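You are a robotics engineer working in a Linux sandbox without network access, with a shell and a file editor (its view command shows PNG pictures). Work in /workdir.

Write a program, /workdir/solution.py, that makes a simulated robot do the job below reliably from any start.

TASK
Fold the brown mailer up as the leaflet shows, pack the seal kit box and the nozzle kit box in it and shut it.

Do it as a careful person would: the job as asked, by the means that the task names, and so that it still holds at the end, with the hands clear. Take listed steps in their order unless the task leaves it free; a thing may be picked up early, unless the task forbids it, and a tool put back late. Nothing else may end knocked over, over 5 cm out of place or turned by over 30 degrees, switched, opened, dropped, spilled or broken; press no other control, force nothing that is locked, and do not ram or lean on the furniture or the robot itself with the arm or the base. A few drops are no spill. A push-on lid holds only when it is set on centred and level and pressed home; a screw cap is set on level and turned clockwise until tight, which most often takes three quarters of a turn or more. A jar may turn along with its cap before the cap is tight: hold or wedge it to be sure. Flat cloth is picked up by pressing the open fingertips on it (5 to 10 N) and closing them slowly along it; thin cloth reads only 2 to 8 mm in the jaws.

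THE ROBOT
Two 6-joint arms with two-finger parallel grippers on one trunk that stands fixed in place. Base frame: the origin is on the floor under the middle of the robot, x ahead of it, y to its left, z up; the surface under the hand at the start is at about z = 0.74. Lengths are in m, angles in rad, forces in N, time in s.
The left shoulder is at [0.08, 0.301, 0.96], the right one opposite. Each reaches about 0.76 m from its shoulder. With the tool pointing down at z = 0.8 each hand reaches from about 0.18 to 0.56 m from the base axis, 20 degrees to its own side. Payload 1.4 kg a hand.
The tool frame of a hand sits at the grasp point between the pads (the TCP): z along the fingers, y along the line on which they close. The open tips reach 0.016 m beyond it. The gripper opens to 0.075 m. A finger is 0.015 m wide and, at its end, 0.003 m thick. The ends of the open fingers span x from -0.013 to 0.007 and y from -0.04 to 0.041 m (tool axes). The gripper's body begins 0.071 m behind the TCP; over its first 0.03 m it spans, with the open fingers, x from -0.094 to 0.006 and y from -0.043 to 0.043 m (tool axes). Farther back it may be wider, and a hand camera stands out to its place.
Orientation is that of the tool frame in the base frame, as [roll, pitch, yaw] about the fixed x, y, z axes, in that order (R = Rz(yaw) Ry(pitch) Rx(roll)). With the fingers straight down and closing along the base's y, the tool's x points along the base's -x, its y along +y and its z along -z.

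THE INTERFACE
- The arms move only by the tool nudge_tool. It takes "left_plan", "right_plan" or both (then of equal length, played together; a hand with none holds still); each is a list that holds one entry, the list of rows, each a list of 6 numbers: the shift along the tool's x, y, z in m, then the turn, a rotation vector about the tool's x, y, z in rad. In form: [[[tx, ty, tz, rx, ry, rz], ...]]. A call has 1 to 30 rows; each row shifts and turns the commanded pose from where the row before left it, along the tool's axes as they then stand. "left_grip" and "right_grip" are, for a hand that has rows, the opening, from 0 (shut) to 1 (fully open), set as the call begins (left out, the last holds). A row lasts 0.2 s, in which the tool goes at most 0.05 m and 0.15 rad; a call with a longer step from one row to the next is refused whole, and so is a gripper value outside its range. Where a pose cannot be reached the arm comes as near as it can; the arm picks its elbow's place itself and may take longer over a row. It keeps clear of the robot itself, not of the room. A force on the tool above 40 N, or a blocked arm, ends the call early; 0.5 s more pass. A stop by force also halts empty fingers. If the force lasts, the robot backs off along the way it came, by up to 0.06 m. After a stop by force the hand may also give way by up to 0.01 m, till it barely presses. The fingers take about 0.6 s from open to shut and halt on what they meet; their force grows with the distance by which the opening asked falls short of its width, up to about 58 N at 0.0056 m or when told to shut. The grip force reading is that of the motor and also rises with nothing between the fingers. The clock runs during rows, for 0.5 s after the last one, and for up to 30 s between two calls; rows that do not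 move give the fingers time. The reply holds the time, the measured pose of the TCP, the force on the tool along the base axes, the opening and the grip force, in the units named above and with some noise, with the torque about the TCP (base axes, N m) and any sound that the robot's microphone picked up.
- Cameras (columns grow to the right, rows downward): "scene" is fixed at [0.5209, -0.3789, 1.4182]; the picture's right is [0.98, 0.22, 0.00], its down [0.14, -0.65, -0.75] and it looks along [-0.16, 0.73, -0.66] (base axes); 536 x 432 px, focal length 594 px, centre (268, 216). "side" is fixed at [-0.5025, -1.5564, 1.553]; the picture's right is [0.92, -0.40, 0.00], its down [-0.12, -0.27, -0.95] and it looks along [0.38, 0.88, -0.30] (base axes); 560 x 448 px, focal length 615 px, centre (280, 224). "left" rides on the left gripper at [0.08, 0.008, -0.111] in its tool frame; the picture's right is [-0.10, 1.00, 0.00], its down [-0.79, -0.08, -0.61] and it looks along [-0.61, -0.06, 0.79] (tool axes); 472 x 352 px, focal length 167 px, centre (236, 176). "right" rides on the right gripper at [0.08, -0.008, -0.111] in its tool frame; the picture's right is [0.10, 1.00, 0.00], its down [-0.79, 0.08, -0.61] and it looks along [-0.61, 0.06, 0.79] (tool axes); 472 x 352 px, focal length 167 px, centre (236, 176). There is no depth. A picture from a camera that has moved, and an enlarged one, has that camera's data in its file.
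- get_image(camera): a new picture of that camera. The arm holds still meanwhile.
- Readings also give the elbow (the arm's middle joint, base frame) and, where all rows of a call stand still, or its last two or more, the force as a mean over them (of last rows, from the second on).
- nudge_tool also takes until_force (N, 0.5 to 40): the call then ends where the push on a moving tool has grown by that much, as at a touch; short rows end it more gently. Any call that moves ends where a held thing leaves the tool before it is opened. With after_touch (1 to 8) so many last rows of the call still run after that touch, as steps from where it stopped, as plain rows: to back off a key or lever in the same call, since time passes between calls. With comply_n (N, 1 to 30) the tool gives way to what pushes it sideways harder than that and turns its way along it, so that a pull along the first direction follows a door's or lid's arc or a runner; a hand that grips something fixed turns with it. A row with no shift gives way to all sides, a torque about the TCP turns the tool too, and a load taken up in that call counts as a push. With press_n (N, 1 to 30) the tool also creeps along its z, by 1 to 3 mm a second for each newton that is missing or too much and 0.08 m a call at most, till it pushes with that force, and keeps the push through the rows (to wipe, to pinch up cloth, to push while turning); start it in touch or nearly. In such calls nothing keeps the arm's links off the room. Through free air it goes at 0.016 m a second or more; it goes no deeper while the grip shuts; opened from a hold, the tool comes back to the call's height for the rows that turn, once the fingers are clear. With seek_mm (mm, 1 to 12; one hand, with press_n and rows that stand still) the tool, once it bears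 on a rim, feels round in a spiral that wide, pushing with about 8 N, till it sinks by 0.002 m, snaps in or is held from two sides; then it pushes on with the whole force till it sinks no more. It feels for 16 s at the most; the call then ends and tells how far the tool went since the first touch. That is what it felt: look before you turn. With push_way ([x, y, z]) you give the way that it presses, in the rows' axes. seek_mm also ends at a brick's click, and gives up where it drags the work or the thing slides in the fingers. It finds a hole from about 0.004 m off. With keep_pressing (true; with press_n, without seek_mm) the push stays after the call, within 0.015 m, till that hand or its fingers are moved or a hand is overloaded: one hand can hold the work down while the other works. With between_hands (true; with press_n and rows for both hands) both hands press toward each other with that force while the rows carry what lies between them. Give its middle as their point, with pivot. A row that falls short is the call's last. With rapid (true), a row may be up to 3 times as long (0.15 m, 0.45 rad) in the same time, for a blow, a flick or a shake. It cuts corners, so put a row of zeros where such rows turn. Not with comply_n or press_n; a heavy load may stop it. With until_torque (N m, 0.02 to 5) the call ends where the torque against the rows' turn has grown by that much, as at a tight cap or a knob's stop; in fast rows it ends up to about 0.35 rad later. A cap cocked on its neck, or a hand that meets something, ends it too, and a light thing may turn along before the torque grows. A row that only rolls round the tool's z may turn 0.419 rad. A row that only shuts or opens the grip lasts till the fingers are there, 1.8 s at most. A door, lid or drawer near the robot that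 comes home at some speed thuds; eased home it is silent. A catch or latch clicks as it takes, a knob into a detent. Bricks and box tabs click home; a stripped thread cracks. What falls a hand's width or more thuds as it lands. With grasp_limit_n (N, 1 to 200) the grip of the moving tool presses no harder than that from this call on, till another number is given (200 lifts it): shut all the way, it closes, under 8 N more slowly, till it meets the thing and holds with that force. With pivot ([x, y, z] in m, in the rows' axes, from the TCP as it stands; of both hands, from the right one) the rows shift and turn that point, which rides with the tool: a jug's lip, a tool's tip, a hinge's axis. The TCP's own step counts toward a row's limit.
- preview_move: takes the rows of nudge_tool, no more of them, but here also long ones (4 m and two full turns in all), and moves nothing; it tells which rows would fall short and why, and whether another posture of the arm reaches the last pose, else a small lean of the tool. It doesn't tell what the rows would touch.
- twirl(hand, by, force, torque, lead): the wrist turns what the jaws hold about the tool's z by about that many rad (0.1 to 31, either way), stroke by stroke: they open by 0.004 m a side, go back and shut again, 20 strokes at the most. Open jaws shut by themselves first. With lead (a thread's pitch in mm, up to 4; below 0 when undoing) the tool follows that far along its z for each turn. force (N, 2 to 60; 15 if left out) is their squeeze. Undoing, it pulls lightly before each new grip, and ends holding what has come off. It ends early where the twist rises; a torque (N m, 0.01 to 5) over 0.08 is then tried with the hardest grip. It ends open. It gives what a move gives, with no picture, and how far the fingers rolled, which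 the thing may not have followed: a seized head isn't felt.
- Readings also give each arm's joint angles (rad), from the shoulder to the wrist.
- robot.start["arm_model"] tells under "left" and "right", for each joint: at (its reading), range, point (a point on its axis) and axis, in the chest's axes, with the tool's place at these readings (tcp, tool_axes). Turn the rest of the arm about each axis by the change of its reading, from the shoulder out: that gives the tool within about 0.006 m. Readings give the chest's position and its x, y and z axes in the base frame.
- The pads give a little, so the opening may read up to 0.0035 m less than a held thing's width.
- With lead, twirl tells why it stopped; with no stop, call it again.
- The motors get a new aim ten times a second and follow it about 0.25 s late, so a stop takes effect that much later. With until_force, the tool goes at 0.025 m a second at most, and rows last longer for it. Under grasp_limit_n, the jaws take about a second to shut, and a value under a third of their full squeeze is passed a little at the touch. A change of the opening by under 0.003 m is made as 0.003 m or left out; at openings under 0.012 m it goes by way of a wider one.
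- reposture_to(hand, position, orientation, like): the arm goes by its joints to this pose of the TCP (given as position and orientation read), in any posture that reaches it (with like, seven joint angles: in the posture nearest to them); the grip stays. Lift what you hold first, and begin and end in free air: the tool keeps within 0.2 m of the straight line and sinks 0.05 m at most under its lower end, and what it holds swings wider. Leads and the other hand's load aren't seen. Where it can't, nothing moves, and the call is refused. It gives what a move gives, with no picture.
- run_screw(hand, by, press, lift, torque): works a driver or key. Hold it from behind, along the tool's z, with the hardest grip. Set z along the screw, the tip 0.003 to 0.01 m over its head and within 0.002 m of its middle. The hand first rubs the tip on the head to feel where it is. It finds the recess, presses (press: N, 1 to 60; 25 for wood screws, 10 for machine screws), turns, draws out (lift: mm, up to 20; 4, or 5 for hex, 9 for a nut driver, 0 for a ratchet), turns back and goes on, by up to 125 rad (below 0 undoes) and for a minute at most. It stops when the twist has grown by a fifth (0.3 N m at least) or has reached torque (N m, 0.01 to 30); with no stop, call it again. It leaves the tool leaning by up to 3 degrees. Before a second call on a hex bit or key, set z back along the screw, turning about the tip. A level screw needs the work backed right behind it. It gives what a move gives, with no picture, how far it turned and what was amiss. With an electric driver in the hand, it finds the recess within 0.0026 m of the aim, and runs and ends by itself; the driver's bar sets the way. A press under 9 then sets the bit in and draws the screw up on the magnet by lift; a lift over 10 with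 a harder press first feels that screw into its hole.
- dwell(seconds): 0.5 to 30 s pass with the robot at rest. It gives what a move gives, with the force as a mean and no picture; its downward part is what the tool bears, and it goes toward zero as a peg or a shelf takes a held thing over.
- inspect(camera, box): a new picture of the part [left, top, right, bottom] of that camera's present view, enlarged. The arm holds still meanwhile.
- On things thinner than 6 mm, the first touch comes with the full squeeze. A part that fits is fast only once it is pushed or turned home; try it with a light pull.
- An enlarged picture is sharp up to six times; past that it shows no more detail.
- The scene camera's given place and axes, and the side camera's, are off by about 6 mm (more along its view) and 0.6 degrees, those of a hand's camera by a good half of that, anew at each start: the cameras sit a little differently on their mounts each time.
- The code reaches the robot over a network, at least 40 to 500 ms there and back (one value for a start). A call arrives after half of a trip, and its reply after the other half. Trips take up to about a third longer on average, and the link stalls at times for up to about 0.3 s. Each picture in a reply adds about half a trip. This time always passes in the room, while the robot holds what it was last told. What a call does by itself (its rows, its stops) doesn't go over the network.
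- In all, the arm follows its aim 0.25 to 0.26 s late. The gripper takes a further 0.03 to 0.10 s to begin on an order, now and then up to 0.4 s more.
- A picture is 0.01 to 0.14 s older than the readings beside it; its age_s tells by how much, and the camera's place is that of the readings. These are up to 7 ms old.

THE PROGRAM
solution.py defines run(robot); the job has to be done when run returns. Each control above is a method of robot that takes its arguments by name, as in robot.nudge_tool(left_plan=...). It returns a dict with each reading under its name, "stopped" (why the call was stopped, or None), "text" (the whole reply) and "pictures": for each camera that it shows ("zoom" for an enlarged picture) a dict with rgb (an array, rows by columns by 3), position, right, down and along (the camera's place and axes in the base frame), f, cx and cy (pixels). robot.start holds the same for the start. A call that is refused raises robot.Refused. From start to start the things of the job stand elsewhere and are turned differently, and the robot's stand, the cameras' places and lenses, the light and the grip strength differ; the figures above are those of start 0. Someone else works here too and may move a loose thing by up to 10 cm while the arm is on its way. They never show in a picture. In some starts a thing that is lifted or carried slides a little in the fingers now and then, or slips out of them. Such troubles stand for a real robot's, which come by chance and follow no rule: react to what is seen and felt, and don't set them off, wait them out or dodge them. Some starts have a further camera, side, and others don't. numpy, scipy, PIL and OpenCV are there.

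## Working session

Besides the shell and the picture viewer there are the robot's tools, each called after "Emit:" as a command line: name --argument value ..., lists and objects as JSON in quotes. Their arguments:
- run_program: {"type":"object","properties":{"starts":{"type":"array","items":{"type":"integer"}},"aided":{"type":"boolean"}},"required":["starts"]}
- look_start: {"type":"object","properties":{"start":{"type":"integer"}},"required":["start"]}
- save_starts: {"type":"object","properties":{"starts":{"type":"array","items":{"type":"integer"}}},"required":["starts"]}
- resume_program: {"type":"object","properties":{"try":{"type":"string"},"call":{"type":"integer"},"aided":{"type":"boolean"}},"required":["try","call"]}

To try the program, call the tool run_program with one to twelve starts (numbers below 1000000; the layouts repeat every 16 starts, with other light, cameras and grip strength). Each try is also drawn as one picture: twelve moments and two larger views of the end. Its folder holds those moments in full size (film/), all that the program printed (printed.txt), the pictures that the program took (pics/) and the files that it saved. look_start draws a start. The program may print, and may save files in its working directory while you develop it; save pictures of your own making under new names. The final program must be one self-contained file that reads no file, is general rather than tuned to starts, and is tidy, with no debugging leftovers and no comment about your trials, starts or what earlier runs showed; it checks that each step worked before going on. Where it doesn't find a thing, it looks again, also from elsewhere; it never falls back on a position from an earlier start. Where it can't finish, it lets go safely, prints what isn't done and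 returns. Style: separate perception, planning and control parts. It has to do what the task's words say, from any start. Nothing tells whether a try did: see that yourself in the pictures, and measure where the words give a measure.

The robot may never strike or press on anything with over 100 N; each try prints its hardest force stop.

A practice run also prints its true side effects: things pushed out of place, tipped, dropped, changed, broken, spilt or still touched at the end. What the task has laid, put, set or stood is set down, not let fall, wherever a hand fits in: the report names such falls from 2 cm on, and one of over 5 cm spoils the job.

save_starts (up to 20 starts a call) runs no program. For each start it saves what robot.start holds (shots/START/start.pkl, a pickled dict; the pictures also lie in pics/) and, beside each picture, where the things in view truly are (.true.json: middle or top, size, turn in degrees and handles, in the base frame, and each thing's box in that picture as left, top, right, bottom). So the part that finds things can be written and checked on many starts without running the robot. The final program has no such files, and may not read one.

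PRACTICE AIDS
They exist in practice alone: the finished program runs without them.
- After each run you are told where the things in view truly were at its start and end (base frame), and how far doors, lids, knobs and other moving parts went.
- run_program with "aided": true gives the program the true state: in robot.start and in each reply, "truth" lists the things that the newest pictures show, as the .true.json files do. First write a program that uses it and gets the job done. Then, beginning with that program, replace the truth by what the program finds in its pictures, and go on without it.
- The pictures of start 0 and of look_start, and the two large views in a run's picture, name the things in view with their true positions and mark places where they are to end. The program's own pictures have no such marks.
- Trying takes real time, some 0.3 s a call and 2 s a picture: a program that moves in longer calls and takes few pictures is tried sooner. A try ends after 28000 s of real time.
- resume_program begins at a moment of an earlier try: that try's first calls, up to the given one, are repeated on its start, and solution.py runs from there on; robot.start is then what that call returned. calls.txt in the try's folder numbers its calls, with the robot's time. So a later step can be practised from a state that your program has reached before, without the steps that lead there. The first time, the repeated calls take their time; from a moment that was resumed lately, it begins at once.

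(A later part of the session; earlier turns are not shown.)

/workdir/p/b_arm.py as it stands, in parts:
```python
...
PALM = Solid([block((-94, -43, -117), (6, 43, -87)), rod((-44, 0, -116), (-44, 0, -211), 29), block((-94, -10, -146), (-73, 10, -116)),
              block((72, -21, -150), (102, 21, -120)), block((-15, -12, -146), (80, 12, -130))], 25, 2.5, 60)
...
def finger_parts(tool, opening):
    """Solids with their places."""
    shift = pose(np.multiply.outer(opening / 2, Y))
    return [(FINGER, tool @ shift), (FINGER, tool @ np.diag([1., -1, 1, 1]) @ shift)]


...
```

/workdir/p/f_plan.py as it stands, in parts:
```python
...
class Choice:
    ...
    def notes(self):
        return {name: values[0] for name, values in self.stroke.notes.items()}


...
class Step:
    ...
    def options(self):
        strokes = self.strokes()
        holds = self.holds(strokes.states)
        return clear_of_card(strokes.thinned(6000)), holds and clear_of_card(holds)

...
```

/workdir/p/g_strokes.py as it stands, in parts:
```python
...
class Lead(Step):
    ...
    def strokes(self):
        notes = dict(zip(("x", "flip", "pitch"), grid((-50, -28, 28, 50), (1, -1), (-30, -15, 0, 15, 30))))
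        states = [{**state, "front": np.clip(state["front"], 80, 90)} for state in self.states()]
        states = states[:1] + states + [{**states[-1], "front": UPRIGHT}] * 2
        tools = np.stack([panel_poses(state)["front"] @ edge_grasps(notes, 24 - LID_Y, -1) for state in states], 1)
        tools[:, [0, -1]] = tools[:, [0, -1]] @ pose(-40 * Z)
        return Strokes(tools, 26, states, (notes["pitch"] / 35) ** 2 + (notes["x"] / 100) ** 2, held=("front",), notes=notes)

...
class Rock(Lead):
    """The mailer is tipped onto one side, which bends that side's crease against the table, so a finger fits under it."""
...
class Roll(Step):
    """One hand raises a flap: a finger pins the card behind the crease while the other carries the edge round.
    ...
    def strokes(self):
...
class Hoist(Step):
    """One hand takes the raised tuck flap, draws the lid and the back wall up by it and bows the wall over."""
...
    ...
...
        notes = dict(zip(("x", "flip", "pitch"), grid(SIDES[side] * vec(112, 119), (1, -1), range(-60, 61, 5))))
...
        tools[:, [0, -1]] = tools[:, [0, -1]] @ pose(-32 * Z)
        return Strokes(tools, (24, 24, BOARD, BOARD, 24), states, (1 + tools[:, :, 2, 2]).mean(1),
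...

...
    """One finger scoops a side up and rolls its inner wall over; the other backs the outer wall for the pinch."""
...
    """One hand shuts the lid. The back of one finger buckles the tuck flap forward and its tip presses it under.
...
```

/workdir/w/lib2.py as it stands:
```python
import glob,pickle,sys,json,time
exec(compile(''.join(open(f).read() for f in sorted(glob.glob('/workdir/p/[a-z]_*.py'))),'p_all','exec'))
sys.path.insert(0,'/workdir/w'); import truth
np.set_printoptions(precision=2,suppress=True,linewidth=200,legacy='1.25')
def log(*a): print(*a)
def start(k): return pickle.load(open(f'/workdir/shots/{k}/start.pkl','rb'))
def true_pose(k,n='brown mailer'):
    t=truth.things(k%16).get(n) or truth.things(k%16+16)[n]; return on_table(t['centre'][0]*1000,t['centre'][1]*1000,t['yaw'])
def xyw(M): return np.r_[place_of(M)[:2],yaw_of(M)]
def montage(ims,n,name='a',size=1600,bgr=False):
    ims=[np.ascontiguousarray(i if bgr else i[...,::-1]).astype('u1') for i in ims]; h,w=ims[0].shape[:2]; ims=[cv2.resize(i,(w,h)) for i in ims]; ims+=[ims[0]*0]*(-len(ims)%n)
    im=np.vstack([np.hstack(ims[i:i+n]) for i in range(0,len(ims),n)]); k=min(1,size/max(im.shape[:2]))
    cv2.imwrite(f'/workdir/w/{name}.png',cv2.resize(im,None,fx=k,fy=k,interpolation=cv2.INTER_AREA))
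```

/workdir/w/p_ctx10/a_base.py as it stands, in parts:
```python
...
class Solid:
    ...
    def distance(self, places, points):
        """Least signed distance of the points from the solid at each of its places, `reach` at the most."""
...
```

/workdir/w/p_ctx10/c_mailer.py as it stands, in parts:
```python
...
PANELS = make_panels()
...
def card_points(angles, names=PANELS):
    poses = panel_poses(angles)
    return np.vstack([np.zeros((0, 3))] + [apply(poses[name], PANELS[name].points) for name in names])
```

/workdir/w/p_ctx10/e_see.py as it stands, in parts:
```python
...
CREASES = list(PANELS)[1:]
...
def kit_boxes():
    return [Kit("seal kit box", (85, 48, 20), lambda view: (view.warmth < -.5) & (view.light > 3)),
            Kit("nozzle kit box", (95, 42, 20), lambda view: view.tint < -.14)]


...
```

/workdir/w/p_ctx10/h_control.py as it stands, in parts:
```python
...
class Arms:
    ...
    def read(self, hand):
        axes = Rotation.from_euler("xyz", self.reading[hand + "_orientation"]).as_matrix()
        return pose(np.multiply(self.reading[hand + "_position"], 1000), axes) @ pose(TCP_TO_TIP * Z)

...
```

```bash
class Crease(Sweep):
    """The front or back wall is pressed far over, so that it will stay upright."""
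    END, BEYOND, PRESS, SHOWS = 148, 0, 18, False

    @property
    def name(self):
        return f"creasing the {self.flap} wall"

    def spots(self):
        return [(x, 104 * PANELS[self.flap].outward[1]) for x in (60, -60, 25, -25)]

    def holds(self, states):
        return pins([(x, y, BOARD, 0) for x in (-140, -130, 130, 140) for y in (-32, -18, 0, 18, 32)], states[1::2])


class Ear(Sweep):
    def spots(self):
        return [(122 * self.side, y * PANELS[PANELS[self.flap].parent].outward[1]) for y in (63, 70)]

    def holds(self, states):
        return pins([(-self.side * x, y, BOARD, x / 200) for x in (35, 55, 70) for y in (-20, -5, 10)], states[1::2])


class Wing(Sweep):
    BEYOND = 16

    def spots(self):
        return [(119 * self.side, 156), (122 * self.side, 166)]

    def holds(self, states):
        return wall_pinches(states[1::2])

    def done(self):
        return self.angles[self.flap] > 82


@dataclass
class Stand(Step):
    """One hand stands the back wall upright by one of its ears."""
    name = "standing the back wall upright"
    SHOWS = False

    def by_ear(self, side):
        notes = dict(zip(("x", "flip", "pitch"), grid(SIDES[side] * vec(112, 119), (1, -1), range(-60, 61, 5))))
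        states = [self.angles] * 2 + [{**self.angles, "back": angle} for angle in ((self.angles["back"] + UPRIGHT) / 2, UPRIGHT, UPRIGHT)]
        tools = np.stack([panel_poses(state)[side + " back ear"] @ edge_grasps(notes, 91, 1) for state in states], 1)
        tools[:, [0, -1]] = tools[:, [0, -1]] @ pose(-32 * Z)
        return Strokes(tools, (24, 24, BOARD, BOARD, 24), states, (1 + tools[:, :, 2, 2]).mean(1),
                       held=("left back ear", "right back ear"), notes=notes)

    def strokes(self):
        return self.by_ear("left") + self.by_ear("right")

    def outcome(self):
        return {"back": 87}

    def done(self):
        return self.angles["back"] > 83


@dataclass
class Wrap(Step):
    """One finger scoops a side up and rolls its inner wall over; the other backs the outer wall for the pinch."""
    side: str
    HELD_UNTIL = -1

    @property
    def name(self):
        return f"rolling in the {self.side} side wall"

    def stations(self):
        """Angle of the outer wall, fold of the inner wall against it, the hand's lean, and its opening unless that follows."""
        rise = [(outer, 0, lean, 0) for outer, lean in np.linspace((self.angles[self.side + " outer"], 55), (92, 45), 6)]
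        return rise + [(92, 15, 45, 25), (91, 35, 45, 55), (90, 55, 45, 75), (90, 74, 45, None), (90, 90, 40, None),
                       (90, 105, 34, None), (90, 120, 27, None), (90, 135, 18, None), (90, 150, 8, None),
                       (90, 160, 5, None), (90, 167, 3, None), (90, 174, 1, None), (90, 180, 0, None)]

    def state(self, station):
        top = np.interp(station[1], (0, 110, 160, 180), (0, 98, 98, 90))
        return {**self.angles, self.side + " outer": station[0], self.side + " top": top, self.side + " inner": station[1] - top}

    def tool(self, notes, station, gap=0.0):
        """The hand's pose and opening."""
        s, (_, _, lean, opening), flip, flap = SIDES[self.side], station, np.asarray(notes["flip"]), self.side + " inner"
        axes = turn(Y, s * lean) @ turn(Z, 90 * s * flip) @ TOOL_DOWN @ turn(Y, notes["pitch"])
        reach = np.interp(station[1], (120, 150), (199, 214))      # pushed high up, the tab would jam on the floor
        spot = np.stack([np.full(flip.shape, s * reach), notes["y"]], -1)
        finger = shank(0, 1) * np.stack([flip ** 0, flip, flip ** 0], -1)[..., None, :]
        tool = from_behind(flap, panel_poses(self.state(station))[flap], axes, spot, finger, gap)
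        if opening is None:
            opening = np.minimum((OUTER_X + BOARD / 2 - s * tool[..., 0, 3]) / cos(lean), FULL_OPENING)
        return tool @ pose(np.multiply.outer(-flip * opening / 2, Y)), opening + 0 * flip

    def force(self, station):
        outer, fold, _, opening = station
        return turn(PANELS[self.side + " outer"].axis, outer + fold)[:3, 2] * (0 if opening is None else 1.8 if fold else .7)

    def rolled(self, tool, angle):
        """The pinching hand, rolled inward about the wall's top edge. That drags the inner wall down into its slot."""
        edge = vec(SIDES[self.side] * (OUTER_X + BOARD / 2), 0, WALL_HEIGHT + BOARD / 2)
        return pose(edge) @ turn(Y, -SIDES[self.side] * angle) @ pose(-edge) @ tool

    def strokes(self):
        notes = dict(zip(("y", "flip", "pitch"), grid(range(-24, 13, 3), (1, -1), range(-40, 41, 5))))
        stations = self.stations()[::2]
        tools, openings = (np.stack(part, 1) for part in zip(self.tool(notes, stations[0], 7), *(self.tool(notes, station) for station in stations)))
        tools = np.concatenate([pose(35 * SIDES[self.side] * X + 8 * Z) @ tools[:, :1], tools, self.rolled(tools[:, -1:], 10)], 1)
        states = [self.angles] * 2 + [self.state(station) for station in stations + stations[-1:]]
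        return Strokes(tools, np.c_[openings[:, 0], openings, openings[:, -1] + 20], states,
                       (notes["pitch"] / 35) ** 2 + (notes["y"] / 30) ** 2, touched=("floor",),
                       held=tuple(f"{self.side} {name}" for name in ("outer", "top", "inner", "front ear", "back ear")), notes=notes)

    def holds(self, states):
        return wall_pinches(states[2::3])

    def outcome(self):
        return {f"{self.side} {name}": 90 for name in ("outer", "top", "inner", "front ear", "back ear")} | {"front": 90, "back": 90}

    def done(self):
        outer, top, inner = (self.angles[f"{self.side} {name}"] for name in ("outer", "top", "inner"))
        return outer > 80 and outer + top + inner > 255


@dataclass
class Seat(Step):
    """The fingertips press on a rolled side wall, so that its tab goes all the way into the slot."""
    side: str
    SHOWS = False
    done, outcome = Wrap.done, Wrap.outcome

    @property
    def name(self):
        return f"locking the {self.side} side wall"

    def strokes(self):
        strokes = pins([(SIDES[self.side] * 83, y, 67, abs(y) / 50) for y in (0, -10, 10)], [self.angles] * 2)
        strokes.tools[:, 0] = pose(10 * Z) @ strokes.tools[:, 0]
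        return replace(strokes, cost=strokes.cost + 2 * (1 - np.abs(strokes.tools[:, 0, 0, 0])))


@dataclass
class Tuck(Step):
    """One hand shuts the lid. The back of one finger buckles the tuck flap forward and its tip presses it under.

    The other finger closes in on the lid, and the wedge between them is led down till the flap is inside the front wall.
    The first finger then lets go, and the second presses the lid home.
    """
    name = "shutting the lid"
    REACH = 39              # from the flap's crease to the fingertip
    FLAT = 50               # the hand's lean while the finger lies on the flap's edge

    def stations(self):
        """Angles of the lid and the tuck flap, the hand's lean, the gap behind the lid, and the downward force."""
        lid, tuck, flat = self.angles["lid"], self.angles["tuck"], self.FLAT
        curl = [(lid, tuck, flat, 75, 0), (6, 18, flat, 75, 1.3), (7, 36, flat, 75, 1.8), (8, 55, flat, 75, 2.2), (11, 72, flat - 4, 75, 2.8),
                (14, 88, 28, 40, 3.3), (17, 103, 10, 14, 3.9), (20, 114, -4, 4, 4.5)]
        lower = [(lid, 122, lid - 29, 0, force) for lid, force in ((25, 5), (35, 5), (45, 4.4), (55, 4.2), (63, 4.2))]
        return [station for station in curl if station[1] >= tuck] + lower + [(64, 102, 20, 0, 5.5), (66, 101, 8, 0, 5.5), (78, 96, 0, 0, 6), (92, 88, 0, 0, 7)]

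    def state(self, station):
        wings = {side + " wing": max(self.angles[side + " wing"], 90 if station[0] > 20 else 0) for side in SIDES}
        return {**self.angles, **wings, "lid": station[0], "tuck": station[1]}

    def tool(self, notes, station, lift=0.0):
        """The hand's pose, its opening, and the point of it that bears on the card."""
        lid, tuck, lean, gap, _ = station
        poses, flip = panel_poses(self.state(station)), np.asarray(notes["flip"])
        if lid > 63:
            spot, opening, finger = apply(poses["lid"], (0, TUCK_Y - self.REACH, 0)), np.interp(lid, (64, 66), (56, FULL_OPENING)), 1
        else:
            slope, beyond = max(lean + 9.5 - lid - tuck, 0), TUCK_END - TUCK_Y - self.REACH
            spot = apply(poses["tuck"], (0, TUCK_END - beyond * cos(slope), -beyond * sin(slope))) + TIP_THICKNESS * sin(max(lean, 0)) * Z
            opening, finger = min(apply(inverse(poses["lid"]), spot)[2] / max(cos(lid - lean), .1) + gap, 56), -1
        at = np.stack([TIP_HALF_WIDTH * np.sign(notes["pitch"]), finger * flip * opening / 2, 0 * flip], -1)
        axes = turn(X, lean) @ turn(Z, 90 - 90 * flip) @ TOOL_DOWN @ turn(Y, -notes["pitch"])
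        return pose(spot + np.multiply.outer(notes["x"], X) + lift * Z) @ axes @ pose(-at), opening, at

    def strokes(self):
        notes = dict(zip(("x", "flip", "pitch"), grid((-20, 0, 20), (1, -1), range(-30, 31, 10))))
        stations = self.stations()
        stations = [(stations[0], 14)] + [(station, 0) for station in stations] + [(stations[-1], 20)]
        tools, openings, _ = zip(*(self.tool(notes, *station) for station in stations))
        return Strokes(np.stack(tools, 1), openings, [self.state(station) for station, _ in stations],
                       (notes["pitch"] / 20) ** 2 + (notes["x"] / 30) ** 2, held=("tuck", "lid", "front"), notes=notes)

    def outcome(self):
        return {"lid": 90, "tuck": 90, "left wing": 90, "right wing": 90}

    def done(self):
        return self.angles["lid"] > 85 and self.angles["tuck"] > 80


# ======================================================================================
# Planning: packing
# ======================================================================================

@dataclass
class Pack(Step):
    """One hand takes a kit box across its width and lays it in the middle of the mailer, `level` above its floor."""
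    kit: Kit
    level: float

    @property
    def name(self):
        return f"packing the {self.kit.name}"

    def strokes(self):
        """The way down into the mailer and out again. The notes hold each grasp, in the frame of the box."""
        flip, pitch, about = grid((0, 180), range(-50, 51, 5), (0, 180))
        grasps = pose(np.multiply.outer(5 + TIP_HALF_WIDTH * np.abs(sin(pitch)), Z)) @ turn(Z, flip) @ TOOL_DOWN @ turn(Y, pitch)
        placed, width = pose((0, -3, BOARD + self.level), turn(Z, about)) @ grasps, self.kit.size[1]
        over = pose((0, -9, 72 - self.level)) @ placed
        return Strokes(np.stack([over, placed, placed, over], 1), (width, width, width + 8, width + 8), [self.angles] * 4,
                       (pitch / 35) ** 2, touched=("floor",), notes={"grasp": grasps})

    def taking(self, scene):
        """The candidates, each begun with the way down onto the box where it lies."""
        strokes = self.options[0]
        taken = inverse(scene.mailer) @ self.kit.place @ strokes.notes["grasp"]
        return replace(strokes, tools=np.concatenate([np.stack([pose(45 * Z) @ taken, taken], 1), strokes.tools], 1),
                       openings=np.r_[FULL_OPENING, FULL_OPENING, strokes.openings[0]], states=[self.angles] * 6)

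    def takers(self, scene):
        """For each hand, the candidates with a grasp that it can make if the mailer is not in the way."""
        strokes, scene = self.taking(scene), scene.without(self.kit)
        down = replace(strokes, tools=strokes.tools[:, :2], openings=FULL_OPENING, notes={"number": np.arange(len(strokes))})
        kept = {hand: clear_of_room(within_reach(down, hand, scene.mailer), hand, scene) for hand in HANDS}
        return {hand: replace(self.options[0][some.notes["number"]], cost=some.cost) for hand, some in kept.items()}

    def rate(self, places, scene):
        return np.min([rough_cost(strokes, hand, places, scene.ground) for hand, strokes in self.takers(scene).items()], 0)

    def choose(self, scene):
        strokes = clear_of_card(self.taking(scene))
        choices = [Choice(hand, feasible(strokes, hand, scene.without(self.kit))[:1]) for hand in HANDS]
        return min((choice for choice in choices if choice.stroke), key=lambda choice: choice.cost, default=None)

    def outcome(self):
        return {}


# ======================================================================================
# Planning: where the mailer lies for each stage of the work
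# ======================================================================================

PLACES = on_table(*grid(range(260, 521, 20), range(-280, 381, 20), range(-180, 180, 10)))


def crowding(places, states, ground):
    """How tight these places are for the card in these shapes: 0 with room to spare, over 1 where it does not fit."""
    points = np.vstack([card_points(state) for state in states])
    points = points[np.unique(np.floor(points / 16), axis=0, return_index=True)[1]]
    low, high = points[points[:, 2] < 45], points[points[:, 2] >= 45]
    low = low[np.unique(np.floor(low[:, :2] / 16), axis=0, return_index=True)[1]]
    pressed, lacks = low[(np.abs(low[:, 0]) < TOP_X) & (low[:, 2] < 2)], []
    for some in np.array_split(places, len(places) // 1000 + 1):
        lying, raised = apply(some, low), apply(some, np.vstack([high, 45 * Z]))
        lacks.append(np.max([(45 - ground.at(ground.room, lying).min(1)) / 30, (-5 - ground.at(ground.support, lying).min(1)) / 45,
                             (25 - ground.at(ground.support, apply(some, pressed)).min(1)) / 25,
                             (15 - ground.clearance(raised)) / 15, (20 - above_trunk(raised)) / 20], 0))
    return np.maximum(np.concatenate(lacks), 0)


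def carry_length(a, b):
    distance, angle = apart(a, b)
    return np.hypot(distance, 3 * angle)


def slide(start, goal, count):
    """Evenly spaced places on the straight way between places on the table."""
    t = np.linspace(0, 1, count)
    x, y = (start[..., k, 3, None] + t * (goal - start)[..., k, 3, None] for k in (0, 1))
    return on_table(x, y, yaw_of(start)[..., None] + t * wrap(yaw_of(goal) - yaw_of(start))[..., None])


def find_slide(scene, goal):
    """Places along a way on which the mailer can be slid to a goal, straight or with one bend; None if there is none."""
    start, shape = scene.mailer, [scene.angles]
    bends = PLACES[np.argsort(carry_length(start, PLACES) + carry_length(PLACES, goal))[:3000]]
    bends = np.concatenate([slide(start, goal, 3)[1:2], bends[crowding(bends, shape, scene.ground) < 1][::6]])
    ways = np.concatenate([slide(start, bends, 8), slide(bends, goal, 8)[:, 1:]], 1)
    tightest = crowding(ways.reshape(-1, 4, 4), shape, scene.ground).reshape(len(ways), -1)
    worst, least = tightest.max(1), tightest[0, [0, -1]].max()
    cost = (carry_length(start, bends) + carry_length(bends, goal)) / 150 + 3 * np.maximum(worst, max(least, .4)) ** 2
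    cost[1:] += .3
    return ways[cost.argmin()] if worst[cost.argmin()] <= max(1.15, least + .2) else None


def in_turn(steps, angles):
    """The steps, each planned for the shape that those before it leave."""
    planned = []
    for step in steps:
        planned.append(replace(step, angles=angles))
        angles = {**angles, **planned[-1].outcome()}
    return planned


def find_place(steps, scene, stay=True):
    """The best place within the mailer's reach at which all of these planned steps can be made, if there is one."""
    places = np.concatenate([scene.mailer[None], PLACES])
    tight = crowding(places, [state for step in steps for state in step.options[0].states[1::2]], scene.ground)
    base = 2 * tight ** 2 + 1 + carry_length(scene.mailer, places) / 200
    base[0] = min(base[0] - 1, 2) if stay and tight[0] < 1.5 else np.inf
    rough = np.where((tight < 1) | (np.arange(len(places)) == 0), base, np.inf)
    for step in sorted(steps, key=lambda step: len(step.options[0])):
        alive = np.flatnonzero(np.isfinite(rough))
        rough[alive] += step.rate(places[alive], scene) if len(alive) else 0
    best, least, found, order = None, np.inf, 0, list(steps)
    log('   places', (tight < 1).sum(), np.isfinite(rough).sum(), rough[0], rough.min())  #D
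    for _ in range(40):
        number = rough.argmin()
        if found == 4 or rough[number] >= least:
            break
        cost, there = base[number], replace(scene, mailer=places[number])
        for step in list(order):
            choice = step.choose(there)
            cost += choice.cost if choice else np.inf
            if cost >= least:
                order.sort(key=lambda other: other is not step)
                break
        log('      ', xyw(places[number]), rough[number], tight[number], cost, step.name if cost >= least else '')  #D
        if cost < least and (number == 0 or find_slide(scene, places[number]) is not None):
            best, least, found = places[number], cost, found + 1
        rough += 1.5 * np.exp(-(carry_length(places[number], places) / 45) ** 2)
        rough[number] = np.inf
    return best
E
cat > w/t16.py <<'E'
exec(open('/workdir/w/lib2.py').read())
A=dict.fromkeys(CREASES,0.); K=kit_boxes()
S=[Roll('front',63.1,(-60,-40,40,60),52),Roll('tuck',57,(-35,0,35),50),Hoist(),Crease('front'),Crease('back')]+[Ear(n+' ear') for n in('left back','right back','right front','left front')]+[Rock('left'),Rock('right'),Stand(),Wrap('left'),Seat('left'),Wrap('right'),Seat('right'),Pack(K[0],0),Pack(K[1],20),Wing('left wing'),Wing('right wing'),Tuck()]
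for s in in_turn(S,A):
    t=time.time(); a,b=s.options; print(s.name,len(a),b and len(b),f'{time.time()-t:.1f}',a.cost.min() if len(a) else None)
E
python3 w/t16.py
```

```text
raising the front flap 56 None 0.7 0.0
raising the tuck flap 86 None 0.0 0.0
raising the back wall 90 496 0.7 0.0
creasing the front wall 3746 1854 4.2 0.06030737921409157
creasing the back wall 1282 1050 3.7 0.809099083792759
folding the left back ear 156 324 1.6 0.7226806113765997
folding the right back ear 168 248 1.5 0.6225033140661939
folding the right front ear 579 235 1.6 0.07202612921409149
folding the left front ear 560 139 1.6 0.07202612921409149
raising the left side wall 31 None 0.0 0.07840000000000001
raising the right side wall 31 None 0.0 0.07840000000000001
standing the back wall upright 2 None 0.1 1.8895364051467223
rolling in the left side wall 23 21 0.1 1.0540306623128013
locking the left side wall 622 None 0.3 0.05228417704130939
rolling in the right side wall 12 19 0.1 1.549422831632653
locking the right side wall 626 None 0.2 0.05228417704130939
packing the seal kit box 40 None 0.0 0.94921875
packing the nozzle kit box 56 None 0.0 0.26999991416931834
folding the left wing 3355 49 1.6 0.06030737921409157
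folding the right wing 3286 49 1.6 0.06030737921409157
shutting the lid 42 None 0.1 0.0
```

```bash
cd /workdir && cat >> w/lib2.py <<'E'
def short(n): return ''.join(w[0] for w in n.split()) if ' ' in n else n
def detail(st,which):
    for k in which:
        out=[]
        for n,state in enumerate(st.states):
            T=st.tools[k,n]; parts=finger_parts(T,st.openings[k,n])+[(PALM,T)]
            d=min((float(sol.distance(pl,card_points(state,[p]))),p,'fFP'[i]) for p in PANELS for i,(sol,pl) in enumerate(parts) if i==2 or p not in st.held+st.touched)
            out.append(f'{d[0]:.0f}{d[2]}:{short(d[1])}')
        print({n:np.round(v[k],1).tolist() for n,v in st.notes.items() if v.ndim<3},' | '.join(out))
def all_steps(K): return [Roll('front',63.1,(-60,-40,40,60),52),Roll('tuck',57,(-35,0,35),50),Hoist(),Crease('front'),Crease('back')]+[Ear(n+' ear') for n in('left back','right back','right front','left front')]+[Rock('left'),Rock('right'),Stand(),Wrap('left'),Seat('left'),Wrap('right'),Seat('right'),Pack(K[0],0),Pack(K[1],20),Wing('left wing'),Wing('right wing'),Tuck()]
E
cat > w/t17.py <<'E'
exec(open('/workdir/w/lib2.py').read())
A=dict.fromkeys(CREASES,0.); K=kit_boxes(); S=in_turn(all_steps(K),A)
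s=S[11]; s=replace(s,angles={**s.angles,'back':68}); st=s.by_ear('left'); print(s.options[0].notes)
detail(st,[i for i in range(len(st)) if st.notes['x'][i]==-119 and st.notes['pitch'][i]%10==0])
print(S[14].options[0].notes); print(S[12].options[0].notes)
st=S[14].strokes(); detail(st,[i for i in range(len(st)) if st.notes['y'][i]==-9 and st.notes['pitch'][i]%10==0])
E
python3 w/t17.py; grep -h "^stand\|^wrap" runs/05[89]*/log.txt runs/047*/log.txt
```

```text
{'x': array([-112.,  112.]), 'flip': array([-1.,  1.]), 'pitch': array([-45., -45.])}
{'x': -119.0, 'flip': 1.0, 'pitch': -60.0} -2f:lid | -8f:lid | -7F:lw | -7F:lw | -2f:lid
{'x': -119.0, 'flip': 1.0, 'pitch': -50.0} -8f:tuck | -14P:lw | -14P:lw | -14P:lw | -8f:tuck
{'x': -119.0, 'flip': 1.0, 'pitch': -40.0} -14P:tuck | -14P:lw | -14P:lw | -14P:lw | -14P:tuck
{'x': -119.0, 'flip': 1.0, 'pitch': -30.0} -14P:tuck | -16P:tuck | -16P:tuck | -16P:tuck | -14P:tuck
{'x': -119.0, 'flip': 1.0, 'pitch': -20.0} -14P:tuck | -10P:lw | -10P:lw | -10P:lw | -14P:tuck
{'x': -119.0, 'flip': 1.0, 'pitch': -10.0} 0P:tuck | 0P:tuck | 0P:tuck | 0P:tuck | 0P:tuck
{'x': -119.0, 'flip': 1.0, 'pitch': 0.0} 2P:tuck | 0P:tuck | 0P:tuck | 0P:tuck | 2P:tuck
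{'x': -119.0, 'flip': 1.0, 'pitch': 10.0} 4P:tuck | 0P:tuck | 0P:tuck | 0P:tuck | 4P:tuck
{'x': -119.0, 'flip': 1.0, 'pitch': 20.0} 1P:tuck | -9P:tuck | -9P:tuck | -9P:tuck | 1P:tuck
{'x': -119.0, 'flip': 1.0, 'pitch': 30.0} 16P:tuck | 6P:tuck | 6P:tuck | -6f:front | 8f:front
{'x': -119.0, 'flip': 1.0, 'pitch': 40.0} 36F:back | 20F:lfe | -1f:lfe | -6f:front | -3f:front
{'x': -119.0, 'flip': 1.0, 'pitch': 50.0} 31F:lfe | 9f:lfe | -6f:front | -7f:front | -4f:front
{'x': -119.0, 'flip': 1.0, 'pitch': 60.0} 20F:front | -1f:front | -8f:front | -8f:front | -4f:front
{'x': -119.0, 'flip': -1.0, 'pitch': -60.0} 28F:lfe | 27f:lo | 11F:lfe | -1F:front | -1F:front
{'x': -119.0, 'flip': -1.0, 'pitch': -50.0} 32F:lfe | 26F:tuck | 15F:lfe | 0F:lfe | 9F:lfe
{'x': -119.0, 'flip': -1.0, 'pitch': -40.0} 24F:tuck | 7F:lw | 7F:lw | 1F:lfe | 10F:lfe
{'x': -119.0, 'flip': -1.0, 'pitch': -30.0} 5F:tuck | -7f:lw | -8f:lw | -8f:lw | 5F:tuck
{'x': -119.0, 'flip': -1.0, 'pitch': -20.0} -10P:tuck | -14P:lid | -14P:lid | -14P:lid | -10P:tuck
{'x': -119.0, 'flip': -1.0, 'pitch': -10.0} -14P:tuck | -14P:lw | -14P:lw | -14P:lw | -14P:tuck
{'x': -119.0, 'flip': -1.0, 'pitch': 0.0} -14P:tuck | -14P:lw | -14P:lw | -14P:lw | -14P:tuck
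{'x': -119.0, 'flip': -1.0, 'pitch': 10.0} -14P:tuck | -14P:lw | -14P:lw | -14P:lw | -14P:tuck
{'x': -119.0, 'flip': -1.0, 'pitch': 20.0} -6F:lid | -9f:lw | -8F:lid | -8F:lid | -6F:lid
{'x': -119.0, 'flip': -1.0, 'pitch': 30.0} -4f:lw | -7F:lid | -7f:lw | -7f:lw | -4f:lw
{'x': -119.0, 'flip': -1.0, 'pitch': 40.0} -3P:tuck | -5f:lw | -6F:lw | -6F:lw | -3P:tuck
{'x': -119.0, 'flip': -1.0, 'pitch': 50.0} -1F:lid | -6P:tuck | -6P:tuck | -6P:tuck | -1F:lid
{'x': -119.0, 'flip': -1.0, 'pitch': 60.0} -1F:back | -3F:back | -4F:back | -4F:back | -1F:back
{'y': array([-24., -18., -15., -12.,  -9.,  -6.,  -3.,   0.,   3.,   6.,   9.,  12.]), 'flip': array([1., 1., 1., 1., 1., 1., 1., 1., 1., 1., 1., 1.]), 'pitch': array([-15., -20., -20., -25., -25., -25., -30., -30., -30., -35., -35., -35.])}
{'y': array([-24., -21., -21., -18., -18., -15., -15., -12., -12.,  -9.,  -6.,  -6.,  -3.,  -3.,   0.,   3.,   3.,   6.,   6.,   9.,   9.,  12.,  12.]), 'flip': array([-1., -1., -1., -1., -1., -1., -1., -1., -1., -1., -1., -1., -1., -1., -1., -1., -1., -1., -1., -1., -1., -1., -1.]), 'pitch': array([-15., -20., -15., -20., -15., -25., -20., -25., -20., -25., -30., -25., -30., -25., -30., -35., -30., -35., -30., -35., -30., -40., -35.])}
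{'y': -9.0, 'flip': 1.0, 'pitch': -40.0} 48F:back | 44P:ri | 44P:ri | 48F:back | 48F:back | 45F:front | 28F:front | 18F:front | 11f:front | -4f:front | -8f:front | -7f:front | -8f:front
{'y': -9.0, 'flip': 1.0, 'pitch': -30.0} 48F:back | 46P:ri | 48F:back | 48F:back | 48F:back | 44F:rw | 28f:rw | 14f:rw | 13F:rw | 6f:front | 4f:front | 3f:front | -0f:front
{'y': -9.0, 'flip': 1.0, 'pitch': -20.0} 48F:back | 48F:back | 48F:back | 48F:back | 42F:rw | 30F:rw | 15f:rw | -2f:rw | -2f:rw | -2f:lid | -2f:lid | -2f:lid | -2f:lid
{'y': -9.0, 'flip': 1.0, 'pitch': -10.0} 48F:back | 48F:back | 48F:back | 48F:back | 33F:rw | 16F:rw | 2f:rw | -12P:rw | -14P:rw | -14P:lid | -14P:lid | -14P:lid | -14P:lid
{'y': -9.0, 'flip': 1.0, 'pitch': 0.0} 48F:back | 48F:back | 48F:back | 48F:back | 21F:rw | 3F:rw | -3f:rw | -14P:rw | -14P:rw | -14P:lid | -14P:lid | -14P:lid | -14P:lid
{'y': -9.0, 'flip': 1.0, 'pitch': 10.0} 48F:back | 48F:back | 48F:back | 46f:rw | 10f:rw | -5F:rw | -9P:rw | -14P:rw | -15P:rw | -21P:rw | -21P:rw | -21P:rw | -21P:lid
{'y': -9.0, 'flip': 1.0, 'pitch': 20.0} 48F:back | 44P:ri | 46P:ri | 44f:rw | 1f:rw | -8f:rw | -14P:rw | -14P:rw | -14P:rw | -14P:lid | -14P:lid | -14P:lid | -14P:lid
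{'y': -9.0, 'flip': 1.0, 'pitch': 30.0} 48F:back | 36P:ri | 38P:ri | 44P:ri | -6f:rw | -8f:rw | -14P:rw | -14P:rw | -14P:rw | -14P:lid | -14P:lid | -14P:lid | -14P:lid
{'y': -9.0, 'flip': 1.0, 'pitch': 40.0} 48F:back | 31P:ri | 34P:ri | 38P:ri | -7f:rw | -8f:rw | -9f:lid | -8f:lid | -7f:lid | -8f:back | -9f:back | -8f:back | -8f:back
{'y': -9.0, 'flip': -1.0, 'pitch': -40.0} 48F:back | 31P:ri | 34P:ri | 38P:ri | 22F:rw | 6f:rw | -14P:rw | -14P:rw | -15P:rw | -28P:rw | -26P:rw | -26P:rw | -28P:lid
{'y': -9.0, 'flip': -1.0, 'pitch': -30.0} 48F:back | 36P:ri | 38P:ri | 44P:ri | 32F:rw | 18P:rw | 2P:rw | -2P:rw | -5P:rw | -6P:rw | -13P:tuck | -15P:tuck | -21P:tuck
{'y': -9.0, 'flip': -1.0, 'pitch': -20.0} 48F:back | 44P:ri | 46P:ri | 48F:back | 40P:rw | 31F:rw | 22F:rw | 4P:rw | -4P:rw | -8P:rw | -8P:rw | -8P:rw | -8P:lid
{'y': -9.0, 'flip': -1.0, 'pitch': -10.0} 48F:back | 48F:back | 48F:back | 48F:back | 48P:rw | 42P:rw | 26P:rw | 9P:rw | -1P:rw | -6P:rw | -8P:rw | -5P:rw | -6P:lid
{'y': -9.0, 'flip': -1.0, 'pitch': 0.0} 48F:back | 48F:back | 48F:back | 48F:back | 48F:back | 44F:front | 27f:front | 11P:rw | 6P:rw | -8P:rw | -6P:rw | -8P:rw | -7F:front
{'y': -9.0, 'flip': -1.0, 'pitch': 10.0} 48F:back | 48F:back | 48F:back | 48F:rw | 47F:lid | 42F:front | 25f:front | 15f:front | 6F:front | -10P:rw | -14P:rw | -14P:rw | -14P:lid
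{'y': -9.0, 'flip': -1.0, 'pitch': 20.0} 48F:back | 48F:back | 48F:back | 46f:rw | 43F:lid | 40F:front | 22f:front | 12f:front | 0F:front | -6F:front | -8F:front | -7F:front | -8F:front
{'y': -9.0, 'flip': -1.0, 'pitch': 30.0} 48F:back | 46P:ri | 48F:back | 48F:back | 41F:rw | 37f:front | 20f:front | 9f:front | -3F:front | -7F:front | -8F:front | -7F:front | -8F:front
{'y': -9.0, 'flip': -1.0, 'pitch': 40.0} 48F:back | 44P:ri | 46P:ri | 48F:back | 40F:rw | 31f:front | 17f:front | 6f:front | -4F:front | -7F:front | -7F:front | -6F:front | -6F:front
wrap left left {'y': -18.0, 'flip': -1.0, 'pitch': -20.0} [1.5] hold [ 58.  -51.5  40.6] [ 0.9  0.  -0.5] [-0.5  0.  -0.9] [1.6]
wrap right right {'y': -9.0, 'flip': 1.0, 'pitch': -25.0} [1.6] hold [-28.  -51.5  40.6] [-0.7  0.  -0.7] [ 0.7  0.  -0.7] [1.1]
stand back left left {'x': -112.0, 'flip': -1.0, 'pitch': -50.0} [1.3]
wrap left left {'y': 0.0, 'flip': -1.0, 'pitch': -30.0} [0.7] hold [ 28.  -32.2   4.8] [-0.  -1.  -0.2] [-0.3  0.2 -0.9] [1.2]
```

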